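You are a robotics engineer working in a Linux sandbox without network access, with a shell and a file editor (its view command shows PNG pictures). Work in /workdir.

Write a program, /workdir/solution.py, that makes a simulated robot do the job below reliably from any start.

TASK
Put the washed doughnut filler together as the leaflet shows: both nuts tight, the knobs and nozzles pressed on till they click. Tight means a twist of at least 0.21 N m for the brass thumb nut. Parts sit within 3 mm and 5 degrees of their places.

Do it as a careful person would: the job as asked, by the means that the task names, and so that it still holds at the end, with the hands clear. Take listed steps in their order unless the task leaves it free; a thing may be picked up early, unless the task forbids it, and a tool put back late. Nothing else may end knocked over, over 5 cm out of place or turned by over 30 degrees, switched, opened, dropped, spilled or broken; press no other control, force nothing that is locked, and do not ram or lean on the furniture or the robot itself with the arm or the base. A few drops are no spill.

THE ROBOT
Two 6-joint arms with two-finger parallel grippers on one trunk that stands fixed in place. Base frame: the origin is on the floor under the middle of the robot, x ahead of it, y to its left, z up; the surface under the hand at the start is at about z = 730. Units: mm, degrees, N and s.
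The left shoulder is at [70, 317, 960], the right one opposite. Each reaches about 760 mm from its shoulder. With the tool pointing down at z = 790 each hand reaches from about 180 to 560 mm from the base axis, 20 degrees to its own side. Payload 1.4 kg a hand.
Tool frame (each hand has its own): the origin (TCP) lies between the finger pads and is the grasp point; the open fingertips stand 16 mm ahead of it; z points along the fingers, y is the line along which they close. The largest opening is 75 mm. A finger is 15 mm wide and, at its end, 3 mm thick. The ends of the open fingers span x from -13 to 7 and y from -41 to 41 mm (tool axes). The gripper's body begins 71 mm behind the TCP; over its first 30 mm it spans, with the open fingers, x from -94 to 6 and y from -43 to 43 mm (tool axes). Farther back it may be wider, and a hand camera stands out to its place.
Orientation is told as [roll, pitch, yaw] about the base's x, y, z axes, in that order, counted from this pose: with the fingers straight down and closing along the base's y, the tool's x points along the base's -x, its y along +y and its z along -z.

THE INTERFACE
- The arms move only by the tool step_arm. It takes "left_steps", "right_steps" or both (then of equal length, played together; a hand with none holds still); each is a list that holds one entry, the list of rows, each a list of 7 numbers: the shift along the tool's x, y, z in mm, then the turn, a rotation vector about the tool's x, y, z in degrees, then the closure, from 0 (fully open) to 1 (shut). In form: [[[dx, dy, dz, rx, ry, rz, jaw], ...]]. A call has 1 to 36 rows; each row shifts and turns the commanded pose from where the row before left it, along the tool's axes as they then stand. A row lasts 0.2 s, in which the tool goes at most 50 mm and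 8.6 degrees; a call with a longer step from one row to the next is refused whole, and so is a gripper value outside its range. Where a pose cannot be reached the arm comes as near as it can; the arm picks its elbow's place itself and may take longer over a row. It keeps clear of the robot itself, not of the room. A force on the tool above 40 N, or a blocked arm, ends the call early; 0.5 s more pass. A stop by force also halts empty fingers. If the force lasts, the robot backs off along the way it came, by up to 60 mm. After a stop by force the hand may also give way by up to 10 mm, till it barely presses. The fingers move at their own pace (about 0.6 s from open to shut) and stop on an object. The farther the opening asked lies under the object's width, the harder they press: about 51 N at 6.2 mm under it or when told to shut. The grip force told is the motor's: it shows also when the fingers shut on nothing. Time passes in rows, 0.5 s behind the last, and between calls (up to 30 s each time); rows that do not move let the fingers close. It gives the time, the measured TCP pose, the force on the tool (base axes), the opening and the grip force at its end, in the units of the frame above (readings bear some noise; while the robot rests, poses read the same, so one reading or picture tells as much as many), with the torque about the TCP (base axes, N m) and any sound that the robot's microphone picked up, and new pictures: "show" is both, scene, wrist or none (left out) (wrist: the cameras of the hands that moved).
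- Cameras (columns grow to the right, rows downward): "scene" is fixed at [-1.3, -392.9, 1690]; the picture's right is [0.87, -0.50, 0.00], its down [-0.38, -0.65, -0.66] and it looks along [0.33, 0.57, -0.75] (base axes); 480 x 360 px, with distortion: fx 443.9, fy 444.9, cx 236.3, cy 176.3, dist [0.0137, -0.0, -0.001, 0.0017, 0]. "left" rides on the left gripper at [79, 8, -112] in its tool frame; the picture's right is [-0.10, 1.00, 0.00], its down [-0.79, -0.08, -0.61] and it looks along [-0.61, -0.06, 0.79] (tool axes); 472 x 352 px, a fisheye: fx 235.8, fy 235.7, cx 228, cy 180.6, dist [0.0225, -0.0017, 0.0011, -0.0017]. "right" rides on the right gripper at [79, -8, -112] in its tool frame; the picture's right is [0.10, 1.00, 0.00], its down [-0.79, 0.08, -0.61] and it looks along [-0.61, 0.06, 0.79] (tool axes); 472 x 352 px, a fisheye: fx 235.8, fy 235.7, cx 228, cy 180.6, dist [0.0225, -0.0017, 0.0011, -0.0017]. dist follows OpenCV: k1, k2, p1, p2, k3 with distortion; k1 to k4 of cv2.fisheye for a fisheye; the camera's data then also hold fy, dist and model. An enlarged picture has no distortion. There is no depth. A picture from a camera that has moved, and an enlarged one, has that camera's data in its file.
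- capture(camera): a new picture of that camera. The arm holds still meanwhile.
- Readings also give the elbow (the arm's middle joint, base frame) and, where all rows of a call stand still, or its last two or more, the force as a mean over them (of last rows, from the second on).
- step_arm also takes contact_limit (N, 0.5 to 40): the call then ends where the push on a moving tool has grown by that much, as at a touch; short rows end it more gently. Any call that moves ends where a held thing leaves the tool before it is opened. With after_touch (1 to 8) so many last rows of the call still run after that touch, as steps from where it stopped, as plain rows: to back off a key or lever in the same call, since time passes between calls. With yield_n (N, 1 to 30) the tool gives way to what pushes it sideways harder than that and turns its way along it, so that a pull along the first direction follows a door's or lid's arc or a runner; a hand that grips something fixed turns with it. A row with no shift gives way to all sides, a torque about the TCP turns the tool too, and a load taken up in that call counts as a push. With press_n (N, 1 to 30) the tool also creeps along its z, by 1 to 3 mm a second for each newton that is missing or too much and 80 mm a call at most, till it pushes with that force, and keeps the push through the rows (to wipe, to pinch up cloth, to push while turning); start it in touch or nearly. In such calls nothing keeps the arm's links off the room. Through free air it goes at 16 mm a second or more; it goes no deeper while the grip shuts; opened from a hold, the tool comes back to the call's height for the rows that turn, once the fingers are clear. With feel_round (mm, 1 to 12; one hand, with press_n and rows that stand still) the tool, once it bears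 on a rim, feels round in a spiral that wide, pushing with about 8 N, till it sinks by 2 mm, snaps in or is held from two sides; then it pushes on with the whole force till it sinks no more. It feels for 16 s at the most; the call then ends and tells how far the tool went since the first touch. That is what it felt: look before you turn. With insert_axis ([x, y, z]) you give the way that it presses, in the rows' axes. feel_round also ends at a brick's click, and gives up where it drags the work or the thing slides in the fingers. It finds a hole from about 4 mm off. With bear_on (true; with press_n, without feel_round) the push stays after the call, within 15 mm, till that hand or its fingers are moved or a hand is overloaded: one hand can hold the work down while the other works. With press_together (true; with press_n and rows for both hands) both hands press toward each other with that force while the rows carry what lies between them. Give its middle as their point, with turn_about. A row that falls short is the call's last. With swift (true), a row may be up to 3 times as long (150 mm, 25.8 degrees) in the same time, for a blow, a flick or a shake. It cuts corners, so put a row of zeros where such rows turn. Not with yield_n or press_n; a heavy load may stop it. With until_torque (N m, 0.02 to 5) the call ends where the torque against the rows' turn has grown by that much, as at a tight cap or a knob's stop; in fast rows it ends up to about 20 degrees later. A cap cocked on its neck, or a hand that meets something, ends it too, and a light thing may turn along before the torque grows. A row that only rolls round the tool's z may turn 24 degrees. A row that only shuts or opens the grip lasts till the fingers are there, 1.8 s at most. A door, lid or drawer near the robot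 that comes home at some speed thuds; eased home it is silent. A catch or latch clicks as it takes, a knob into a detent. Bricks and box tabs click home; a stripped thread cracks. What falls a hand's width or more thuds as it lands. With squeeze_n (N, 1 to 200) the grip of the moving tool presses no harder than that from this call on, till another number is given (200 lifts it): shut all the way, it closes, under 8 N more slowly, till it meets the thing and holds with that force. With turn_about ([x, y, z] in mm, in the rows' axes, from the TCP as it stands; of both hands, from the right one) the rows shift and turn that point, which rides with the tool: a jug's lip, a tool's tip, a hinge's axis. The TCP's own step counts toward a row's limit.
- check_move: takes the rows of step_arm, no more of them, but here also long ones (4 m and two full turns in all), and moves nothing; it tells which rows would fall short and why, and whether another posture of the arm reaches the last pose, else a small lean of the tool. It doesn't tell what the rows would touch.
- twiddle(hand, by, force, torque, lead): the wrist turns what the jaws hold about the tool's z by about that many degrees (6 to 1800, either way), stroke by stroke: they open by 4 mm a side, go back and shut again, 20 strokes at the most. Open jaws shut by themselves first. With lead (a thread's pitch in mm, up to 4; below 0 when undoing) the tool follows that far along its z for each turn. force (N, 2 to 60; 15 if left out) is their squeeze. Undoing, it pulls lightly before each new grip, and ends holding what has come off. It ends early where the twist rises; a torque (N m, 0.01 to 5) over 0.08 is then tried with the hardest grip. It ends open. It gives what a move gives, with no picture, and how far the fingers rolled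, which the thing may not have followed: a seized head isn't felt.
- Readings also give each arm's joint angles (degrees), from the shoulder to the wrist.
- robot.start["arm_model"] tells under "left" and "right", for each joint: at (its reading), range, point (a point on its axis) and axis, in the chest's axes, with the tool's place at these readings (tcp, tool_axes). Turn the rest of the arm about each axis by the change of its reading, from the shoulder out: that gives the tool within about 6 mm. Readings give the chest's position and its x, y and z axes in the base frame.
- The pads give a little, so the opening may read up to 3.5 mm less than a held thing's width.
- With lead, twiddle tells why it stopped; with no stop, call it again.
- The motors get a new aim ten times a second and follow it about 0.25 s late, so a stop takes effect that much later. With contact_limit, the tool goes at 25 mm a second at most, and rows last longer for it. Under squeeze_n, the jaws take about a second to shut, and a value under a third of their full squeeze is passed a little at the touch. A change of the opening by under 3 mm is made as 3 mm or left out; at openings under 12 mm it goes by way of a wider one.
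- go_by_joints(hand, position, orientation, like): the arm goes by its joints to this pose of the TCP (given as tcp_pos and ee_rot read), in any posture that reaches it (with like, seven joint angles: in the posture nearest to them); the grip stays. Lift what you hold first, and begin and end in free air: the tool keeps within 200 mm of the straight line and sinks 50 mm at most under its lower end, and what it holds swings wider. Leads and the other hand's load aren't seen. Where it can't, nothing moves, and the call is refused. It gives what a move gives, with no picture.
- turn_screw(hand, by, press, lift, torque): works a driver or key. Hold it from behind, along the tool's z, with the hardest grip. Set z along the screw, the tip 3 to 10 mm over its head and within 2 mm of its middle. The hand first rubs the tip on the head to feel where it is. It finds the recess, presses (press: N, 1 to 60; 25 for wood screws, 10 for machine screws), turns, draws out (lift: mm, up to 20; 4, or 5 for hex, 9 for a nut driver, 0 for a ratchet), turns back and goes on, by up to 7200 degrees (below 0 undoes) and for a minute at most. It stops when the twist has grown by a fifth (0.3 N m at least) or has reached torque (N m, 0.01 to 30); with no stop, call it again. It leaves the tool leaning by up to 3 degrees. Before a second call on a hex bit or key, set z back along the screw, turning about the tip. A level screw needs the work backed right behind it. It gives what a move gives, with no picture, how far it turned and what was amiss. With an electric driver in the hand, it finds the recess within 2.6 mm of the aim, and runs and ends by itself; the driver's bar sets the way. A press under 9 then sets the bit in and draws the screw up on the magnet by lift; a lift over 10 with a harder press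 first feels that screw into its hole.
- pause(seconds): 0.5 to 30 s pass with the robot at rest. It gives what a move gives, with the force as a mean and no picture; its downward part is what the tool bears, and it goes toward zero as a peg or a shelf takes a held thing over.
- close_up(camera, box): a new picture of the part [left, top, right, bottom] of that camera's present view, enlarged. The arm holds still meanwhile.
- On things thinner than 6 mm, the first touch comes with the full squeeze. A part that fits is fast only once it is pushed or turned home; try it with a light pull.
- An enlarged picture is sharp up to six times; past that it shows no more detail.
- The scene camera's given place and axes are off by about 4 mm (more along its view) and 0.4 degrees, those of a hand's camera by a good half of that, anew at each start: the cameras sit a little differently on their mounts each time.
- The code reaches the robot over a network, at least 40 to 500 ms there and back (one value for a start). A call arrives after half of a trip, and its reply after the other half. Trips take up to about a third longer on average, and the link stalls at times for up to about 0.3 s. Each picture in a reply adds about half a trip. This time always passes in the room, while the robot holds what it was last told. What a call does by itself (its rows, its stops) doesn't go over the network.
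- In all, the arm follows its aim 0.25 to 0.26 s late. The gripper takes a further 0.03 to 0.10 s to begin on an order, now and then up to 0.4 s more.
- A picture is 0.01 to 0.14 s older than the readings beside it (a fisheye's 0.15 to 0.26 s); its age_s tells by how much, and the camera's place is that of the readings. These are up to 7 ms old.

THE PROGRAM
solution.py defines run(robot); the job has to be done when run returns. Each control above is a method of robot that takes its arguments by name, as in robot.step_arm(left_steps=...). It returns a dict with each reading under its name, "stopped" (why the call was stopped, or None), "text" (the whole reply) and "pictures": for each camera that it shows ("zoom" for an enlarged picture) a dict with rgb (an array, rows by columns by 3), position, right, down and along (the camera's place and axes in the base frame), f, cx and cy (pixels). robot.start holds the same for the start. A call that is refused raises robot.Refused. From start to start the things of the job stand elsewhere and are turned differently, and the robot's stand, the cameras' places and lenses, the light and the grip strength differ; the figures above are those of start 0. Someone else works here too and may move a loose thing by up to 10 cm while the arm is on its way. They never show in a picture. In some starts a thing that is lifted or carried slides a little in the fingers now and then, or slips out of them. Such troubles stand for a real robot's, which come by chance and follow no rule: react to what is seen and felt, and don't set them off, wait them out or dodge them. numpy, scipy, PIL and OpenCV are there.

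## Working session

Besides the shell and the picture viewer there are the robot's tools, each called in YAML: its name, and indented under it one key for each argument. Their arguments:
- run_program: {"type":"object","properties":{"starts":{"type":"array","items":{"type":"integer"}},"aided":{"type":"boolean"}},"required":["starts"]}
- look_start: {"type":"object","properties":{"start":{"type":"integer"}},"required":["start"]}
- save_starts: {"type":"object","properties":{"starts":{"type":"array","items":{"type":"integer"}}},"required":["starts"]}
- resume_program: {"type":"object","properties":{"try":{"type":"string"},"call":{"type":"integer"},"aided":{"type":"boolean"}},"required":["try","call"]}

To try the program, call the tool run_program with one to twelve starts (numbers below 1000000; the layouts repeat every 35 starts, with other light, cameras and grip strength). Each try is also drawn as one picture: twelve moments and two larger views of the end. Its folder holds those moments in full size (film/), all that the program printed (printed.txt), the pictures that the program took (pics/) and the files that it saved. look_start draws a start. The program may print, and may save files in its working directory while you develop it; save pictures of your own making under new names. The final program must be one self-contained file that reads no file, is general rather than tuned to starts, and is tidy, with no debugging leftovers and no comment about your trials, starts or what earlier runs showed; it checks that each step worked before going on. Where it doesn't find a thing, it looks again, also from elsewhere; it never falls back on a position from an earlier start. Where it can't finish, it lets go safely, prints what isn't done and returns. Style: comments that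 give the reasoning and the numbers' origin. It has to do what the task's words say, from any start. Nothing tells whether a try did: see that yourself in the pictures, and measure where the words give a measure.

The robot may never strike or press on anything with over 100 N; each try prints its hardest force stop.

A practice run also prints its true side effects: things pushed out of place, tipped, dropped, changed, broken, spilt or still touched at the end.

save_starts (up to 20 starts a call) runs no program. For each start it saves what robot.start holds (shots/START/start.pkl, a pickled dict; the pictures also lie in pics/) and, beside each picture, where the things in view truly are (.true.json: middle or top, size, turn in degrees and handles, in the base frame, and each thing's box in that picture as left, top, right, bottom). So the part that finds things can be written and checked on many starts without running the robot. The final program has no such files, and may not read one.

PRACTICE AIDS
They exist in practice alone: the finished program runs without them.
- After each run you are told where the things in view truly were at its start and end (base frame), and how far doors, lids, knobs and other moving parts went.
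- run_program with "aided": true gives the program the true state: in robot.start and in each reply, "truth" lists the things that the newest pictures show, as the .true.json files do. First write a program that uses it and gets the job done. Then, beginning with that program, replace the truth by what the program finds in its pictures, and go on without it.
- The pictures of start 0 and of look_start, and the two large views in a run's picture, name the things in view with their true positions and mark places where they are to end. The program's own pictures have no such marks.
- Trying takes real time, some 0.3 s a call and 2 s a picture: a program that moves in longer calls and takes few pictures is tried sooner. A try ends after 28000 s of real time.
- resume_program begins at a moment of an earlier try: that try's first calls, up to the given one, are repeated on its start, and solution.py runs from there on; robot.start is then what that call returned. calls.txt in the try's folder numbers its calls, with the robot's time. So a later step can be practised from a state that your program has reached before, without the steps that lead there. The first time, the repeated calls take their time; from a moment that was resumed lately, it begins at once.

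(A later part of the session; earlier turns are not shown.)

```bash
cd /workdir && cat src/c_parts.py
```

```text
# ---------------------------------------------------------------------------------------------
# The kit. Sizes are the parts' own, in mm, measured in pictures; where they lie is looked up.
# The body's and the trays' origins lie on the bench, x pointing away from the robot.
# ---------------------------------------------------------------------------------------------
BENCH = 730.0
ROW = (0.0, 55.0, -55.0)     # seats, spigots, holes and pockets all come at this pitch
STUDS = (102.0, -102.0)
CRADLES = ((-93.3, 74), (-93.3, 129), (41.7, 129))
# Colours as shares of red, green and blue, with the bench as white.
GREY, RED, BRASS, BLUE = (0.33, 0.33, 0.34), (0.68, 0.16, 0.16), (0.53, 0.39, 0.08), (0.15, 0.32, 0.53)


def body_shape():
    shape = Shape()
    shape.box((-32.8, 32.8), (-120.3, 120.3), (32, 75), [75], True)    # valve block
    shape.line((-32.8, -120, 32), (-32.8, 120, 32))
    shape.box((-38.5, 121), (-130, 130), (0, 6.3), [6.3])              # foot
    shape.box((-26, 106), (-100, 100), (6, 32))                        # red plinth
    shape.box((30, 116), (-76, 76), (30, 110))                         # hopper
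    shape.box((55, 119), (-82.7, 82.7), (100, 135.5), [135.5])
    for y in ROW:   # a barrel's seat, and the spigot in front of it
        shape.ring((0, y, 75), 19.2)
        shape.lathe([(11, 32.8, 11, 37), (5, 37, 5, 51)], [(11, 37), (3.7, 52.6)],
                    shift((0, y, 50.6)) @ turn(Y, -90))
    for y in STUDS:
        shape.lathe([(3.3, 75, 3.3, 136), (4, 136, 4, 151)], [(3.4, 152)], shift(y * Y))
    return shape


def deep_tray_shape():
    shape = Shape(7)
    shape.box((-85.2, 205.3), (-87.5, 87.5), (0, 20), [0.8, 20])
    for y in ROW:
        shape.ring((-60, y, 20), 6.9)
        shape.ring((75, y, 20), 20)
    return shape


def flat_tray_shape():
    shape = Shape(7)
    shape.box((-140, 140.5), (-86.2, 154.6), (0, 11.7), [0.8, 11.7])
    for x in (-30, 30):   # rails under the plate and the bar
        shape.box((x - 4, x + 4), (-85, 28), (11, 24))
    for x, y in CRADLES:   # a rib under each nozzle's tube
        shape.box((x - 18, x - 12), (y - 8, y + 8), (11, 16))
    return shape


def leaflet_shape():
    """The leaflet on its stand, leaning back by 30 degrees: its outline and printed grid."""
    shape, lean = Shape(12), turn(Y, 30)
    shape.box((0, 20), (-214, 214), (0, 306), frame=lean)
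    lines = [((-213, z), (213, z)) for z in (3, 100, 188, 276, 305)]
    lines += [((y, low), (y, 276)) for y, low in ((213, 3), (101.5, 12), (0, 100), (-101.5, 100), (-213, 3))]
    for ends in lines:
        shape.line(*apply(lean, np.array([(0, y, z) for y, z in ends])))
    return shape


def room_shape():
    """What stands round the body, which is bolted to the bench: bench, walls, the other kit."""
    shape = Shape(12)
    shape.box((-225, 500), (-1100, 560), (-40, 0))
    shape.line((-225, -450, 0), (-225, 540, 0))
    shape.box((-800, 500), (550, 600), (-40, 800))
    shape.box((480, 530), (-1100, 560), (-40, 800))
    shape.box((-180, 400), (-1000, -465), (0, 25))
    shape.box((-150, 400), (-1000, -480), (0, 90))
    return shape


def stand_shape():
    """The robot's own stand, in the base frame: as large as check_move takes it to be."""
    shape = Shape()
    shape.box((-150, 167), (-440, 440), (763, 860))
    shape.lathe([(35, 860, 35, 1700)])
    for y in (300, -300):
        shape.lathe([(50, 860, 50, 930), (70, 930, 70, 1030)], frame=shift((60, y, 0)))
    return shape


# The loose parts have their origin in their middle and their z upward as they are put on.
def ball_shape():
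    shape = Shape()
    shape.radius = 9.5
    shape.lathe([(6.5, -6.5, 6.5, 6.5)])
    shape.cones = []
    return shape


def barrel_shape():
    """The wall mirrors the bench and hardly shows, so most samples go to the rim and the hole."""
    shape = Shape(5, 6)
    shape.lathe([(18, -30, 18, 30)])
    for r, z, count in (17.8, 29.6, 24), (14.5, 30, 40), (18, -29.5, 20), (5.5, -30, 20):
        shape.ring(z * Z, r, count=count)
    return shape


def nut_shape():
    shape = Shape(3)
    shape.lathe([(14.4, -3, 14.4, 8), (8, -8, 8, -3)], [(14.4, 8), (14.4, -3), (4.3, 8), (7.5, -8), (4.5, -8)])
    return shape


def piston_shape():
    shape = Shape(4)
    shape.lathe([(13.5, -59.5, 13.5, 36), (3.7, 36, 3.7, 58)], [(13.5, 36), (2.6, 59.5), (13.5, -58.5)])
    return shape


def knob_shape():
    shape = Shape(3)
    shape.lathe([(10.8, -12.5, 10.8, 2), (11.8, 2, 11.8, 9), (12, 9, 8, 12.5)], [(10.8, -11.2), (11.8, 9)])
    return shape


def nozzle_shape():
    shape = Shape(4)
    shape.lathe([(11, -35, 11, -13), (11, -13, 3.9, -5.2), (3.9, -5.2, 3.9, 27), (3.9, 27, 2.7, 35)],
                [(11, -34.7), (11, -19.2), (2.7, 35), (1.9, 35)])
    return shape


def slab_shape(width, length, holes):
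    shape = Shape()
    shape.box((-width / 2, width / 2), (-length / 2, length / 2), (-6, 6), [-5.7, 5.7])
    for y, r in holes:
        shape.ring((0, y, 6), r)
    return shape


class Kind:
    """A sort of part: shape, colour, the poses that look the same, and the ways it can rest."""

    def __init__(self, name, shape, colour, size, weight, holds, is_round=True):
        self.name, self.shape, self.colour, self.size = name, shape, np.array(colour), np.array(size, float)
        self.weight, self.is_round = weight, is_round     # in N
        self.holds = holds     # where along its length it may be gripped, its width there, and a cost
        self.spins = turn(Z, np.arange(0, 360, 15 if is_round else 180))
        if shape.radius:
            self.spins = (self.spins[:, None] @ turn(Y, np.arange(-50, 51, 10))).reshape(-1, 4, 4)
        self.rests = [np.eye(4)] if shape.radius else [np.eye(4), turn(X, 180), turn(Y, 90)]

    def height(self, pose):
        """How far the part's middle is above its lowest point."""
        up = np.abs(pose[2, :3])
        if self.shape.radius:
            return self.shape.radius
        return (np.hypot(*up[:2]) * self.size[0] + up[2] * self.size[2] if self.is_round else up @ self.size) / 2


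BODY, LEAFLET, ROOM, STAND = body_shape(), leaflet_shape(), room_shape(), stand_shape()
DEEP_TRAY, FLAT_TRAY = deep_tray_shape(), flat_tray_shape()
BALL = Kind("ball", ball_shape(), RED, (19, 19, 19), 0, [(0, 19, 0)])
BARREL = Kind("barrel", barrel_shape(), GREY, (36, 36, 60), 1.8, [(16, 36, 0), (0, 36, 0.3)])
NUT = Kind("nut", nut_shape(), BRASS, (28, 28, 16), 0.6, [(2.5, 28, 0)])
PISTON = Kind("piston", piston_shape(), GREY, (27, 27, 119), 0.7, [(24, 27, 0), (0, 27, 1)])
KNOB = Kind("knob", knob_shape(), GREY, (24, 24, 25), 0.1, [(3, 24, 0)])
NOZZLE = Kind("nozzle", nozzle_shape(), GREY, (22, 22, 70), 0.1,
              [(-22, 22, 0), (4, 7.8, 0.5), (24, 7.8, 1), (27, 7.8, 1.2), (30, 7.8, 2)])
PLATE = Kind("plate", slab_shape(50, 236, [(y, 14.4) for y in ROW] + [(y, 4.8) for y in STUDS]),
             GREY, (50, 236, 12), 2.5, [(0, 50, 0), (12, 50, 1), (-12, 50, 1)], False)
BAR = Kind("bar", slab_shape(26, 150, [(y, 4.8) for y in ROW]),
           RED, (26, 150, 12), 0.6, [(y, 26, abs(y) / 25) for y in (0, 14, -14, 52, -52)], False)
KINDS = [BALL, NUT, BAR, PLATE, PISTON, NOZZLE, KNOB, BARREL]    # the easiest to see come first

# What each tray is made to hold, and where.
DEEP_TRAY_HOLDS = ([(KNOB, shift((0, y, 32.5))) for y in ROW]
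                   + [(PISTON, shift((165, y, 65.5))) for y in ROW])
FLAT_TRAY_HOLDS = ([(PLATE, shift((0, 0, 30)) @ turn(Z, 90)), (BAR, shift((0, -68, 30)) @ turn(Z, 90))]
                   + [(NOZZLE, shift((x, y, 20.3)) @ turn(Y, -90)) for x, y in CRADLES])
```

```bash
cd /workdir && cat src/d_view.py src/e_scene.py
```

```text
# ---------------------------------------------------------------------------------------------
# Pictures
# ---------------------------------------------------------------------------------------------
class View:
    """One picture, and the frame of the camera that took it."""

    def __init__(self, picture, camera, blinds, white=None):
        self.camera, self.pose = camera, camera.pose
        self.focal = np.array([picture["f"], picture.get("fy", picture["f"])], np.float32)
        self.centre = np.array([picture["cx"], picture["cy"]], np.float32)
        self.fisheye = picture["dist"] if picture.get("model") == "fisheye" else None
        rgb = cv2.GaussianBlur(picture["rgb"].astype(np.float32), (0, 0), 0.7)
        self.white = white_of(rgb) if white is None else white
        self.image = np.clip(rgb * (130 / self.white), 0, 255).astype(np.uint8)
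        self.grain = 0.4 + 1.5 * np.percentile(norm(np.diff(rgb[::3], axis=1) * 130 / self.white), 35) / 3 ** 0.5
        self.clear = np.zeros(rgb.shape[:2], np.uint8)
        self.clear[4:-4, 4:-4] = 1
        if self.fisheye is not None:   # the lens leaves the corners black, from 1.15 f on
            self.clear &= norm(np.indices(self.clear.shape).T - self.centre[::-1]).T < 1.13 * self.focal[0]
        for corners in blinds:
            hull = cv2.convexHull(np.clip(self.project(corners), -3000, 3000).astype(np.int32))
            cv2.fillConvexPoly(self.clear, hull, 0)
        self.clear = cv2.erode(self.clear, np.ones((5, 5), np.uint8))
        self.fresh, self.maps = self.clear, {}

    def kept(self, camera, outlines):
        """The view for a later search, blind to the edges that known things account for."""
        view = copy.copy(self)
        view.camera, view.maps, view.fresh = camera, {}, self.fresh.copy()
        for points, tangents, step in outlines:
            ends = self.project(points[:, None] + 0.6 * step * tangents[:, None] * [[-1], [1]])
            cv2.polylines(view.fresh, np.round(ends).astype(np.int32), False, 0, 4)
        return view

    @property
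    def eye(self):
        return place_of(self.pose)

    def project(self, points):
        local = (points - self.eye.astype(points.dtype)) @ self.pose[:3, :3].astype(points.dtype)
        if self.fisheye is None:
            scale = 1 / np.maximum(local[..., 2], 1e-3)
        else:
            off_axis = np.hypot(local[..., 0], local[..., 1]) + 1e-6
            theta = np.arctan2(off_axis, local[..., 2])
            k1, k2, k3, k4 = map(float, self.fisheye)
            square = np.minimum(theta * theta, 1.5)
            scale = theta * (1 + square * (k1 + square * (k2 + square * (k3 + square * k4)))) / off_axis
        return local[..., :2] * scale[..., None] * self.focal + self.centre

    def cell(self, pixels):
        """Row and column of the nearest pixel; outside the picture, of its (masked) border."""
        height, width = self.clear.shape
        return (np.clip(pixels[..., 1] + 0.5, 0, height - 1).astype(int),
                np.clip(pixels[..., 0] + 0.5, 0, width - 1).astype(int))

    def shows(self, points):
        return self.clear[self.cell(self.project(points))] > 0

    def tint(self, points, colour):
        """How like a colour the picture is at these points, from 0 to 1."""
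        rgb = self.image[self.cell(self.project(points))] + 3.0
        return np.exp(-0.5 * (norm(rgb / rgb.sum(-1, keepdims=True) - colour) / 0.13) ** 2)

    def lines(self, points, tangents):
        """Where edge samples show: pixels, and unit vectors along and across the edge."""
        pixels = self.project(points)
        along = unit(self.project(points + 0.1 * tangents) - pixels)
        return pixels, along, along[..., ::-1] * [-1, 1]

    def edges_near(self, lines, doubt):
        """For each sample, how far across it the likeliest edge lies (px) and its weight (0 to 1)."""
        pixels, along, across = lines
        half = int(min(26, 2.5 * doubt.max() + 3))
        steps = np.arange(-half, half + 1.0)
        spots = np.float32(pixels[:, None] + steps[:, None] * across[:, None])
        picture = self.image.astype(np.float32)
        before, middle, after = (cv2.remap(picture, spots + np.float32(side * along[:, None]), None,
                                           cv2.INTER_LINEAR, borderMode=cv2.BORDER_REPLICATE)
                                 for side in (-1.5, 0, 1.5))
        profile = (before + middle + after) / 3
        # Grey levels per pixel across the edge, less what an edge of another direction would add.
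        slope = (norm(profile[:, 2:] - profile[:, :-2]) / 2 - 0.2 * norm(after - before)[:, 1:-1]) / 3 ** 0.5
        left, here, right = slope[:, :-2], slope[:, 1:-1], slope[:, 2:]
        peaks = here * (here >= left) * (here >= right)
        steps = steps[2:-2]
        best = np.argmax(np.minimum(peaks, 12) * np.exp(-0.5 * (steps / doubt[:, None]) ** 2), 1)
        left, here, right, peak = (a[np.arange(len(best)), best] for a in (left, here, right, peaks))
        miss = steps[best] + np.clip(0.5 * (left - right) / (left - 2 * here + right - 1e-6), -0.5, 0.5)
        return miss, self.strength(peak) / (1 + (miss / (0.8 * doubt)) ** 2) ** 2

    def strength(self, slope):
        """0 for a slope that the picture's grain may give, 1 for one that is surely an edge."""
        return np.clip((slope - self.grain) / (1 + self.grain), 0, 1)

    def edge_maps(self, slack):
        """For each of 8 directions: is there such an edge within `slack` px, beyond chance?"""
        if slack not in self.maps:
            dx, dy = (cv2.Sobel(self.image, cv2.CV_32F, 1 - i, i, scale=1 / 8) for i in (0, 1))
            xx, xy, yy = ((a * b).mean(2) for a, b in ((dx, dx), (dx, dy), (dy, dy)))
            layers = []
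            for a in np.arange(8) * np.pi / 8:
                square = np.abs(xx * np.cos(a) ** 2 + xy * np.sin(2 * a) + yy * np.sin(a) ** 2)
                slope = np.sqrt(square) - 2 * np.sqrt(np.abs(xx + yy - square))
                layer = np.float32(self.strength(slope) * self.fresh)
                layer = cv2.dilate(layer, np.ones((2 * slack - 1,) * 2, np.uint8))
                layers.append(cv2.GaussianBlur(layer, (0, 0), 0.6 * slack))
            layers = np.array(layers)
            self.maps[slack] = np.int8(100 * (layers - 0.7 * layers.mean(0)))
        return self.maps[slack]

    def busy(self, points):
        """How much unexplained edge there is within some 10 px of each point."""
        if "busy" not in self.maps:
            self.maps["busy"] = cv2.blur(self.edge_maps(2).max(0).clip(0).astype(np.uint8), (21, 21))
        return self.maps["busy"][self.cell(self.project(points))] / 100

    def votes(self, points, tangents, offsets, slack):
        """The summed edge evidence for an outline at each of many offsets, and the samples' count."""
        across = self.lines(points, tangents)[2]
        layer = np.round(np.arctan2(across[:, 1], across[:, 0]) * 8 / np.pi).astype(int) % 8
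        row, column = self.cell(self.project(np.float32(points) + np.float32(offsets[:, None])))
        clear = self.fresh[row, column]
        return (self.edge_maps(slack)[layer, row, column] * clear).sum(1) / 100, clear.sum(1)


def white_of(rgb):
    """The bench's colour: that of the bright and nearly grey pixels."""
    pixels = rgb[::4, ::4].reshape(-1, 3)
    pixels = pixels[np.ptp(pixels, axis=1) < 0.22 * pixels.max(1)]
    bright = pixels.sum(1)
    return np.median(pixels[bright > 0.6 * np.percentile(bright, 90)], 0) + 1


# ---------------------------------------------------------------------------------------------
# What is where. The arms' links, the cameras and all things form a tree of frames whose small
# errors are the state of one Kalman filter; each picture corrects them by the edges it shows.
# ---------------------------------------------------------------------------------------------
class Frame:
    """A pose within a parent: a known motion (a joint, say), then a part that is estimated."""

    def __init__(self, parent, local, slot=None, shape=None):
        self.parent, self.local, self.slot, self.shape = parent, local, slot, shape
        self.motion = np.eye(4)
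        self.pivot = place_of(local).copy()

    @property
    def base(self):
        return self.parent.pose @ self.motion if self.parent else self.motion

    @property
    def pose(self):
        return self.base @ self.local


class Scene:
    SIZE = 6 * 52

    def __init__(self):
        self.frames = []
        self.cov = np.zeros((self.SIZE, self.SIZE))
        self.things = []     # the frames that fill space
        self.anchor = self.add(None, np.eye(4), [0] * 6, BODY)    # bolted down: all else is told from it

    def add(self, parent, local, doubt, shape=None):
        start = 6 * len(self.frames)
        self.frames.append(Frame(parent, local, slice(start, start + 6), shape))
        self.reset(self.frames[-1], parent, local, doubt)
        return self.frames[-1]

    def reset(self, frame, parent, local, doubt, pivot=None):
        """Start a frame afresh; doubt is along and about the parent's axes, in mm and degrees."""
        frame.parent, frame.local = parent, local
        frame.pivot = place_of(local).copy() if pivot is None else pivot
        self.cov[frame.slot] = self.cov[:, frame.slot] = 0
        self.loosen(frame, doubt)

    def set_down(self, frame, pose, doubt):
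        self.reset(frame, self.anchor, inverse(self.anchor.pose) @ pose, doubt)

    def lose(self, part):
        """Stop counting on a part. Its frame stays where it was last, as a hint for the search."""
        self.set_down(part, part.pose, [0] * 6)
        self.things.remove(part)

    def loosen(self, frame, doubt):
        self.cov[frame.slot, frame.slot] += np.diag(np.square(doubt))

    def fade(self, frame, share, doubt):
        """Keep only a share of what is known of an error that is `doubt` in size."""
        frame.local = between(np.eye(4), frame.local, share)
        self.cov[frame.slot] *= share
        self.cov[:, frame.slot] *= share
        self.loosen(frame, np.multiply(doubt, np.sqrt(1 - share ** 2)))

    def save(self):
        return self.cov.copy(), [(f, f.parent, f.local, f.pivot) for f in self.frames]

    def restore(self, state):
        self.cov = state[0].copy()
        for frame, parent, local, pivot in state[1]:
            frame.parent, frame.local, frame.pivot = parent, local, pivot

    def solids(self, without=()):
        return [s for thing in self.things if thing not in without for s in thing.shape.solids_at(thing.pose)]

    def lever(self, frame, about):
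        """The matrix that turns the state into this frame's twist about a point."""
        matrix = np.zeros((6, self.SIZE))
        while frame:
            if frame.slot:
                base = frame.base
                axes, arm = base[:3, :3], about - apply(base, frame.pivot[None])[0]
                block = matrix[:, frame.slot]
                block[:3, :3] = block[3:, 3:] = axes
                block[:3, 3:] = np.radians(np.cross(axes.T, arm).T)
            frame = frame.parent
        return matrix

    def samples(self, view, things, solids):
        """For each thing, which of its edge samples the view should show."""
        points = [thing.shape.outline(thing.pose, view.eye)[0] for thing in things]
        joined = np.concatenate(points)
        seen = view.shows(joined)
        seen[seen] = in_sight(solids, joined[seen], view.eye)
        return np.split(seen, np.cumsum([len(p) for p in points])[:-1])

    def first_guess(self, things, view):
        """The state that explains the sideways shift at which the things' edges match best."""
        masks = self.samples(view, things, self.solids())
        points, tangents = (np.concatenate(a)[np.concatenate(masks)][::3]
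                            for a in zip(*[thing.shape.outline(thing.pose, view.eye) for thing in things]))
        if len(points) < 20:
            return np.zeros(self.SIZE)
        about = points.mean(0)
        across = np.linalg.svd(unit(about - view.eye)[None])[2][1:]
        row = across @ (self.lever(things[np.argmax([m.sum() for m in masks])], about) - self.lever(view.camera, about))[:3]
        cov = row @ self.cov @ row.T + 0.3 * np.eye(2)
        shifts = lattice(*[np.linspace(-4, 4, 21)] * 2)
        shifts = shifts[norm(shifts) <= 4] @ np.linalg.cholesky(cov).T
        votes = view.votes(points, tangents, shifts @ across, 2)[0]
        return self.cov @ row.T @ np.linalg.solve(cov, shifts[np.argmax(votes)])

    def fit(self, things, views, rounds=5, widest=10.0, guess=None):
        """Correct the state by the things' edges. Gives each thing's (matched, expected) samples.

        The search for an edge is as wide as the filter's doubt at first, and narrows each round.
        """
        start = np.array([frame.local for frame in self.frames])
        pivots = np.array([frame.pivot for frame in self.frames])

        def move_to(state):
            for frame, local in zip(self.frames, nudge(start, state.reshape(-1, 6)[:len(start)], pivots)):
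                frame.local = local
            for view in views:
                view.pose = view.camera.pose
            return state

        offset = move_to(np.zeros(self.SIZE) if guess is None else guess)
        others = self.solids(things)
        for count in range(rounds):
            tally = {thing: np.zeros(2) for thing in things}
            if count % 3 == 0:
                solids = others + [s for thing in things for s in thing.shape.solids_at(thing.pose)]
                seen = [self.samples(view, things, solids) for view in views]
            rows, misses = [np.zeros((1, self.SIZE))], [np.zeros(1)]
            for view, masks in zip(views, seen):
                for thing, mask in zip(things, masks):
                    if mask.sum() >= 4:
                        width = max(0, 1 - count / (rounds - 2))
                        row, miss, matched = self.measure(view, thing, mask, widest, width)
                        rows.append(row)
                        misses.append(miss)
                        tally[thing] += matched
            rows, misses = np.concatenate(rows), np.concatenate(misses)
            spread = self.cov @ rows.T
            gain = np.linalg.solve(rows @ spread + np.eye(len(rows)), spread.T).T
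            offset = move_to(gain @ (misses + rows @ offset))
        self.cov -= gain @ spread.T
        self.cov = (self.cov + self.cov.T) / 2
        return tally

    def measure(self, view, thing, mask, widest, width):
        """One thing's edges in one view, boiled down to six equations of unit variance."""
        points, tangents = (a[mask] for a in thing.shape.outline(thing.pose, view.eye))
        lines = view.lines(points, tangents)
        moved = view.project(points[:, None] + 0.1 * np.eye(3)) - lines[0][:, None]
        per_mm = (moved * lines[2][:, None]).sum(2) / 0.1
        about = points.mean(0)
        jacobian = np.hstack([per_mm, np.radians(np.cross(points - about, per_mm))])
        lever = self.lever(thing, about) - self.lever(view.camera, about)
        spread = np.sqrt(((jacobian @ (lever @ self.cov @ lever.T)) * jacobian).sum(1).clip(0))
        # In the end an edge may be off by a pixel, or by the 0.4 mm that the shapes are true to.
        least = np.hypot(1.0, 0.4 * norm(per_mm))
        doubt = least * np.maximum(1, np.minimum(1.3 * spread, widest) / least) ** width
        miss, weight = view.edges_near(lines, doubt)
        scale = 0.6 * np.sqrt(weight) / doubt    # neighbouring samples share their errors
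        packed = np.linalg.qr(np.column_stack([jacobian, miss]) * scale[:, None], mode="r")[:6]
        fresh = view.fresh[view.cell(lines[0])]
        return packed[:, :6] @ lever, packed[:, 6], (weight @ fresh, fresh.sum())

    def kept(self, view, things):
        outlines = [(*(a[mask] for a in thing.shape.outline(thing.pose, view.eye)), thing.shape.step)
                    for thing, mask in zip(things, self.samples(view, things, self.solids()))]
        return view.kept(Frame(self.anchor, inverse(self.anchor.pose) @ view.pose), outlines)
```

```bash
cd /workdir && cat src/f_arm.py src/h_grasp.py
```

```text
# ---------------------------------------------------------------------------------------------
# An arm
# ---------------------------------------------------------------------------------------------
DOWN = np.diag([-1.0, 1, -1, 1])    # the tool with its fingers straight down
# From robot.start["arm_model"]: the way to each joint, its axis, and the way on to the TCP.
LINKS = shift([(0, 0, 0), (20, 0, 0), (0, 0, 264), (245, 0, 60), (0, 0, -74), (0, 0, 0)])
AXES = np.array([Z, Y, Y, Y, X, Z])
FLANGE = shift((-44, 0, -166.3)) @ DOWN
# The joints' ranges, counted from those links, less 4 degrees for the readings' errors.
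LOWEST, HIGHEST = np.array([[-140, -84, -62, -174, -84, -114], [140, 114, 81, -6, 84, 114]])
# The joints are springs (N m a degree, from the force readings), and stick till their aim leads
# by the angles of FRICTION. Sideways the tool gives some 5 mm for a newton, so it is pushed by
# leading each joint's aim by just the angle that the wanted force takes.
STIFFNESS = np.radians([80, 80, 80, 10, 10, 10])
FRICTION = np.array([0.18, 0.38, 0.28, 0.33, 0.16, 0.2])
# A finger from its tip backward: z, how far it reaches toward -x, and how thick it is.
FINGER = np.array([(16, -8.5, 2.8), (11, -12.5, 3.7), (6, -16, 4.5), (0, -20.5, 5.5), (-7, -27, 6.7),
                   (-15, -34, 8.7), (-25, -43, 13), (-36, -56, 18), (-49, -85, 22), (-62, -92, 22)])


def finger_shape(side):
    """The outline that a finger shows its camera; y counts from the finger's inner face."""
    shape = Shape(2.5)
    inner = [(3, 0.15, 16), (-8, 0.15, 16), (-19, 0.15, 1.5), (-42, 1.6, -24.5)]
    outer = [(4.5, 2.8, 16), (5, 7.6, -12.5), (4.2, 17.3, -37)]
    for corners in np.array(inner) * [1, side, 1], np.array(outer) * [1, side, 1]:
        for a, b in zip(corners, corners[1:]):
            shape.line(a, b)
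    shape.line((3.7, 0.5 * side, 16), (3.7, 2.3 * side, 16))
    return shape


def hand_spheres():
    """Spheres (x, y, z, radius) that cover the hand, each with the side to which it opens."""
    rows = []
    for z in (14.6, 10.5, 6, 1, -5, -12, -21, -32, -44, -57):
        far, thick = (np.interp(-z, -FINGER[:, 0], FINGER[:, i]) for i in (1, 2))
        r = thick / 2
        rows += [(x, side * r, z, r, side) for side in (1, -1)
                 for x in np.linspace(far + r, 5 - r, 3 if z > 0 else 4)]
    rows += [(x, side * y, z, 2, side) for x, z in ((-85, -48), (-93, -55), (-93, -63))    # the fingers' heels
             for y in (2, 20) for side in (1, -1)]
    # Farther from the fingertips the pose is less sure, so these are 3 mm larger than the parts.
    rows += [(x, side * 24, -74, 3, side) for x in (-94, -44, 6) for side in (1, -1)]      # carriers
    rows += [(*corner, 3, 0) for corner in lattice((-94, 6), (-43, 43), (-71, -101))]      # palm
    rows += [(*middle, 23, 0) for middle in lattice((-75, -44, -13), (-24, 24), [-89])]
    rows += [(-44, 0, -125, 34, 0), (-44, 0, -166, 37, 0), (-85, 0, -120, 22, 0)]          # motors
    rows += [(79, 0, -112, 24, 0), (48, 0, -112, 14, 0), (20, 0, -112, 14, 0)]             # camera
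    return np.array(rows)


HAND = hand_spheres()
# The corners of camera, fingers and palm that the robot keeps off its own stand.
CORNERS = np.array([(x, 8 + side * 18, z) for x, z in ((88, -102), (94, -115), (101, -128), (75, -148)) for side in (1, -1)]
                   + [(x, side * y, z) for side in (1, -1) for x, y, z in
                      ((6, 20, 16), (6, 25, -14), (6, 42, -55), (6, 43, -100), (-92, 42, -52))], float)
FOREARM = np.array([(x, 0, 60.0) for x in (65, 125, 185, 245)])


def joints_of(poses, shoulder):
    """Joint angles for tool poses, as the motors would read them; NaN where out of reach."""
    wrist = apply(poses, np.array([[-44, 0, -166.3]]))[..., 0, :] - shoulder
    swivel = np.degrees(np.arctan2(wrist[..., 1], wrist[..., 0]))
    axes = turn(Z, -swivel) @ poses @ DOWN
    pitch = np.arctan2(axes[..., 0, 2], axes[..., 2, 2])
    out = norm(wrist[..., :2]) - 20 + 74 * np.sin(pitch)
    up = wrist[..., 2] + 74 * np.cos(pitch)
    forearm = np.hypot(245, 60)
    cosine = (out ** 2 + up ** 2 - 264 ** 2 - forearm ** 2) / (2 * 264 * forearm)
    bend = np.arccos(np.where(np.abs(cosine) < 1, cosine, np.nan))
    lean = np.arctan2(out, up) - np.arctan2(forearm * np.sin(bend), 264 + forearm * np.cos(bend))
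    elbow = bend + np.arctan2(60, 245) - np.pi / 2
    angles = [lean, elbow, pitch - lean - elbow, np.arcsin(np.clip(-axes[..., 1, 2], -1, 1)),
              np.arctan2(axes[..., 1, 0], axes[..., 1, 1])]
    return np.stack([swivel, *np.degrees(angles)], -1)


def leeway(joints):
    """How far the joint nearest to its limit is from it; below 0 where out of reach."""
    return np.nan_to_num(np.minimum(joints - LOWEST, HIGHEST - joints).min(-1), nan=-90)


class Mishap(Exception):
    """A step did not go as meant."""


class Arm:
    # What is left of the readings' error once the joints' offsets are known. It changes over
    # some 100 mm of travel.
    WOBBLE = (0.7, 0.7, 0.7, 0.17, 0.17, 0.17)

    def __init__(self, robot, scene, side):
        self.robot, self.scene, self.side = robot, scene, side
        self.shoulder = np.array([60.0, 300 if side == "left" else -300, 960])
        # Each joint reads up to a few degrees wrong, and the whole arm sags a little.
        self.foot = scene.add(None, np.eye(4), (2, 2, 1, 0.7, 0.7, 0))
        self.foot.motion = shift(self.shoulder)
        self.links = []
        for axis in AXES:
            doubt = np.concatenate([[0.6] * 3, 0.25 + 1.4 * axis])
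            self.links.append(scene.add(([self.foot] + self.links)[-1], np.eye(4), doubt))
        self.flange = scene.add(self.links[-1], np.eye(4), (2.5, 2.5, 2.5, 0.3, 0.3, 1.5))
        self.flange.motion = FLANGE
        self.hand = scene.add(self.flange, np.eye(4), self.WOBBLE)
        self.fingers = [Frame(self.hand, np.eye(4), None, finger_shape(side)) for side in (1, -1)]
        self.reading, self.jaw, self.load, self.clicks = None, 0.0, None, 0
        self.read(robot.start)
        self.aims, self.bias = self.joints, np.zeros(6)
        picture = robot.start["pictures"][side]
        mount = shift(picture["position"])
        mount[:3, :3] = Rotation.from_matrix(np.transpose([picture[k] for k in ("right", "down", "along")])).as_matrix()
        self.camera = scene.add(self.hand, inverse(self.reading) @ mount, (2, 2, 2, 0.25, 0.25, 0.25))
        self.lens = View(picture, self.camera, self.blinds())    # to tell what a pose would show
        self.white = None

    def read(self, reply):
        """Take in a reply's readings."""
        self.reply, before = reply, self.reading
        self.reading = shift(reply[self.side + "_tcp_pos"])
        angles = Rotation.from_euler("xyz", reply[self.side + "_ee_rot"], degrees=True)
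        self.reading[:3, :3] = angles.as_matrix() @ DOWN[:3, :3]
        self.joints = joints_of(self.reading, self.shoulder)
        self.opening = reply[self.side + "_grip_width"]
        for link, motion in zip(self.links, LINKS @ turn(AXES, self.joints)):
            link.motion = motion
        for finger, side in zip(self.fingers, (1, -1)):
            finger.motion = shift(side * self.opening / 2 * Y)
        if before is not None:
            travel = norm(twist_between(before, self.reading, place_of(before)) * [1, 1, 1, 3, 3, 3])
            self.scene.fade(self.hand, np.exp(-travel / 150), self.WOBBLE)

    def chain(self, joints, true=True):
        """The poses of the six links and of the tool at these joint readings."""
        pose, poses = (self.foot.pose if true else self.foot.motion), []
        for i, link in enumerate(self.links):
            pose = pose @ LINKS[i] @ turn(AXES[i], joints[..., i]) @ (link.local if true else np.eye(4))
            poses.append(pose)
        return poses + [pose @ FLANGE @ (self.flange.local @ self.hand.local if true else np.eye(4))]

    def blinds(self, open_fingers=False):
        """The corners of the hand's parts that stand in its camera's view."""
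        wide = self.opening / 2 + 20
        pieces = [np.vstack([lattice((-60, 7), (-wide, 0, wide), [-56]), lattice((-60, 15), (-45, 45), (-75, -130))])]
        if not open_fingers:
            corners = np.array([(x, y, z) for z, far, thick in FINGER for x in (far, 5) for y in (0, thick)])
            pieces += [(corners + self.opening / 2 * Y) * [1, side, 1] for side in (1, -1)]
        return [apply(self.hand.pose, piece) for piece in pieces]

    def readings_for(self, poses):
        """The joint readings at which the tool truly has these poses."""
        joints = joints_of(poses, self.shoulder)
        for _ in range(2):
            joints = np.where(np.isnan(joints).any(-1, keepdims=True), (LOWEST + HIGHEST) / 2, joints)
            miss = inverse(self.chain(joints)[-1]) @ self.chain(joints, False)[-1]
            joints = joints_of(poses @ miss, self.shoulder)
        return joints

    def spare(self, joints):
        """The leeway in degrees, or the mm left to the stand less 4, whichever is less."""
        corners = apply(self.chain(np.nan_to_num(joints), False)[-1], CORNERS * [1, np.sign(self.shoulder[1]), 1])
        return np.minimum(leeway(joints), gap(STAND.solids, corners).min(-1) - 4)

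    def gaps(self, joints, opening, solids, loaded=False):
        """How far each sphere of the arm, and each point of its load, is from the solids."""
        links = self.chain(joints)
        hand = HAND[:, :3] + np.multiply.outer(np.divide(opening, 2), HAND[:, 4:] * Y)
        gaps = [gap(solids, apply(links[-1], hand), 57) - HAND[:, 3], gap(solids, apply(links[2], FOREARM), 65) - 45]
        if loaded and self.load:
            gaps.append(gap(solids + STAND.solids, apply(links[-1] @ self.load.local, self.load.shape.hull), 22) - 2)
        return np.concatenate(gaps, -1)

    def call(self, control, **arguments):
        reply = getattr(self.robot, control)(**arguments)
        self.read(reply)
        self.clicks += "snap" in str(reply.get("heard"))
        return reply

    def relax(self):
        """Command the pose that the arm has. That ends any push, and makes the command known."""
        self.aims, reply = self.joints, self.reply
        self.call("go_by_joints", hand=self.side, position=list(reply[self.side + "_tcp_pos"]),
                  orientation=list(reply[self.side + "_ee_rot"]))

    def play(self, aims, **options):
        """Command these joint angles, one row for each set."""
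        poses = self.chain(np.array([self.aims, *aims]), False)[-1]
        steps = inverse(poses[:-1]) @ poses[1:]
        rows = np.column_stack([place_of(steps), turn_of(steps), [self.jaw] * len(steps)])
        self.aims = aims[-1]
        for first in range(0, len(rows), 36):
            options[self.side + "_steps"] = [rows[first:first + 36].tolist()]
            reply = self.call("step_arm", **options)
            stopped = reply["stopped"] or ("out of reach" in reply["text"] and "the arm fell short")
            if stopped:
                self.relax()
            if self.load and self.opening < min(self.load.gripped - 3, 0.75 * self.load.gripped):
                part, self.load = self.load, None
                self.scene.lose(part)
                raise Mishap(f"the {part.kind.name} slipped out of the fingers")
            if stopped:
                raise Mishap(stopped)

    def grip(self, opening, squeeze=200):
        self.jaw = float(np.clip(1 - opening / 75, 0, 1))
        self.play([self.aims], squeeze_n=squeeze)

    def give(self, force, point, torque=0 * Z):
        """How far each joint's aim has to lead for a force at a point (N) and a torque (N m)."""
        links = np.array(self.chain(self.joints)[:6])
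        axes = (links[:, :3, :3] @ AXES[..., None])[..., 0]
        return (np.cross(axes, point - place_of(links)) @ force / 1000 + axes @ torque) / STIFFNESS

    def sag(self):
        """The lead that carries the arm's unbalanced weight and its load."""
        return self.bias + (self.give(self.load.kind.weight * Z, place_of(self.load.pose)) if self.load else 0)

    def steer(self, corners, pace, rest=1, **options):
        """Take the aims through these corners at `pace` mm a row, setting off and stopping gently."""
        aims = np.vstack([np.linspace(a, b, 40) for a, b in zip([self.aims, *corners], corners)])
        poses = self.chain(aims, False)[-1]
        steps = inverse(poses[:-1]) @ poses[1:]
        # A degree counts as 5 mm, which keeps a row under its limits of 50 mm and 8.6 degrees.
        way = np.cumsum([0, *np.maximum(norm(place_of(steps)), 5 * norm(turn_of(steps)))])
        count = np.arange(int(way[-1] / pace) + 3)
        speeds = np.minimum(np.minimum(count, count[::-1]) + 1, 3)
        marks = way[-1] * np.cumsum([*speeds, *[0] * rest]) / speeds.sum()
        self.play(np.transpose([np.interp(marks, way, angles) for angles in aims.T]), **options)

    def thrust(self, force, point):
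        """Push for a moment. Leading the arm that far for longer would be taken for a blocked arm."""
        rise = np.linspace(0, 1, 2 + int(norm(force) / 4))    # 4 N take up to 35 mm and 7.5 degrees
        self.play(self.aims + np.outer([*rise[1:], 1, 1, *rise[-2::-1]], self.give(force, point)))

    def follow(self, corners, pace, **options):
        """Go through these joint readings in free air. Each aim leads by the joint's friction."""
        corners, start, sag = np.array(corners), self.joints, self.sag()
        legs = np.diff([start, *corners], axis=0)
        lead, leads = (self.aims - start - sag).clip(-FRICTION / 2, FRICTION / 2), []
        for leg in legs:
            lead = np.where(np.abs(leg) > 0.1, FRICTION * np.tanh(leg / 0.25), lead)
            leads.append(lead)
        self.steer(corners + leads + sag, pace, **options)
        miss = corners[-1] - self.joints
        if np.abs(miss).max() > 3:
            self.relax()
            raise Mishap("the arm did not get where it was sent")
        self.bias = (self.bias + 0.2 * miss).clip(-1.5, 1.5)

    def glide(self, target, pace=12):
        """Go straight to a pose near by."""
        count = 1 + int(norm(place_of(target) - place_of(self.hand.pose)) / 15)
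        joints = self.readings_for(between(self.hand.pose, target, np.linspace(0, 1, count + 1)[1:]))
        if self.spare(joints).min() < -6:
            raise Mishap("a pose is out of reach")
        self.follow(joints, pace)

    def settle(self, target, within, tries=4):
        """Glide to a pose, and again as long as the joints' friction leaves the tool off it."""
        for _ in range(tries):
            self.glide(target, 8)
            miss = twist_between(self.hand.pose, target, place_of(target))
            note("settle", miss)
            if norm(miss[:3] * [1, 1, 0.6]) < within and norm(miss[3:]) < within:
                break

    def travel(self, target):
        """Go to a pose by the shortest of many ways that keeps clear of all that is known."""
        start, end = self.joints, self.readings_for(target)
        solids, opening = self.scene.solids([self.load]), max(self.opening, 75 * (1 - self.jaw))
        if self.spare(end) < -4:
            raise Mishap("a pose is out of reach")
        # Leaning the shoulder back lifts the hand, and bending the elbow draws it in.
        lifts = np.array([(0, -lean, bend, lean - bend, 0, 0) for lean, bend in
                          ((0, 0), (6, 0), (13, 0), (21, 0), (30, 0), (18, 12), (30, 15), (42, 20), (12, 15))])
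        routes = [np.array([start, *np.clip([start + a, end + b], LOWEST - 2, HIGHEST + 2), end])
                  for a in lifts for b in lifts]
        lengths = np.array([norm(np.diff(route, axis=0) * [6, 7, 6, 3, 3, 1.5]).sum() for route in routes])

        def room(joints):
            return np.column_stack([self.gaps(joints, opening, solids, True), self.spare(joints) + 10])
        ends = room(np.array([start, end])).clip(max=18)
        best = np.inf, None
        for i in np.argsort(lengths):
            if lengths[i] > best[0]:
                break
            legs = [np.linspace(a, b, 2 + int(np.abs(b - a).max() / 2)) for a, b in zip(routes[i], routes[i][1:])]
            joints = np.vstack(legs)
            # Each sphere should keep 18 mm off, or at least as far as it is at the nearer end.
            from_ends = [norm(joints - q)[:, None] for q in (start, end)]
            wanted = np.minimum(18, np.minimum(ends[0] + from_ends[0], ends[1] + from_ends[1]))
            gaps = room(joints)
            cost = lengths[i] + 3 * ((wanted - gaps).clip(0).max(1) ** 2).sum()
            if cost < best[0] and (gaps > np.minimum(7, ends.min(0) - 1)).all():
                best = cost, routes[i]
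        if best[1] is None:
            raise Mishap("there is no clear way")
        self.follow(best[1][1:], 28 if self.load else 38)


# ---------------------------------------------------------------------------------------------
# Grasps. A part is taken with a grasp that also suits the place it goes to; if there is none,
# it is first put down somewhere else, or another way up, by either arm.
# ---------------------------------------------------------------------------------------------
BACK_OFF = 45.0   # the hand comes and goes along its fingers by this much


class Grasp:
    """The tool's pose in a part's frame, the width that it spans, and how far it opens for it."""

    def __init__(self, pose, width, opening, cost=0.0):
        self.pose, self.width, self.opening, self.cost = pose, width, opening, cost


@functools.cache
def grasps_of(kind):
    """The fingers close across the part's length at one of its holds, at any pitch."""
    # Where on the pads the part is pinched (x, z), and the cost: the tips are for parts that lie low.
    pinches = [(-3, 8, 0), (-1, 11.5, 0.4)] + [(0, 9.5, 0)] * (kind is NUT)
    pitches = [0] if kind is BALL else range(-170, 190, 10) if kind.is_round else range(-50, 60, 10)
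    if kind is NOZZLE:   # there is little room between the clamp plate and the robot's stand
        pitches = [*range(-120, -50, 10), *range(-45, 50, 15), *np.arange(50, 101, 2.5), 110, 120]
    frames = [((shift(along * Z) if kind.is_round else shift(along * Y) @ turn(Z, 90)) @ turn(Y, pitch), width, cost)
              for along, width, cost in kind.holds for pitch in pitches]
    if kind in (BARREL, NUT):   # end to end, for one that lies far away
        frames.append((turn(X, 90), kind.size[2], 2))
    grasps = [Grasp(frame @ DOWN @ shift((-x, 0, -z)), width, min(75, width + play), cost + tips + tight)
              for frame, width, cost in frames for x, z, tips in pinches for play, tight in ((15, 0), (8, 1.5))]
    return np.array([g for g in grasps if (
        gap(kind.shape.solids, apply(g.pose, HAND[:, :3] + g.width / 2 * HAND[:, 4:] * Y), 50) > HAND[:, 3] - 0.6).all()])


# The shut fingers with the back of either one, which slopes by 9 degrees, flat on a nozzle's tip.
PRODS = [Grasp(shift(35 * Z) @ turn(X, side * 81) @ shift((5, -side * -4.5, -6)), 0, 0) for side in (1, -1)]


def efforts(arm, kind, grasps, pose, way_out, solids, wanted=True):
    """What each wanted grasp costs on a part at this pose, which comes free by the shift `way_out`.

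    A part looks the same in all its spins, so the best one counts; its tool pose is given too.
    """
    tools = pose @ kind.spins @ np.array([grasp.pose for grasp in grasps])[:, None]
    costs = 3 * (1 + tools[..., 2, 2])    # the fingers had best point down
    costs[(costs > 3.3) | (leeway(joints_of(tools, arm.shoulder)) < -4) | ~np.reshape(wanted, (-1, 1))] = np.inf
    openings = np.array([grasp.opening for grasp in grasps])
    for lift, back in (0, 0), (1, 0), (0, 1), (0.4, 0), (0, 0.4):
        alive = np.nonzero(np.isfinite(costs))
        if not len(alive[0]):
            break
        stations = shift(lift * way_out) @ tools[alive] @ shift(-back * BACK_OFF * Z)
        joints = arm.readings_for(stations)
        spare, gaps = arm.spare(joints), arm.gaps(np.nan_to_num(joints), openings[alive[0]], solids)
        cost = ((7 - gaps).clip(0) ** 2).sum(1) / 120 + (15 - spare).clip(0) ** 2 / 200
        if back == 1:   # from here the camera has to see the part
            cost += 3 * ~in_sight(solids, place_of(stations @ arm.camera.local), place_of(pose))
        costs[alive] += np.where((spare < 0) | (gaps.min(1) < 0.8), np.inf, cost)
    return costs.min(1), tools[np.arange(len(grasps)), costs.argmin(1)]
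```

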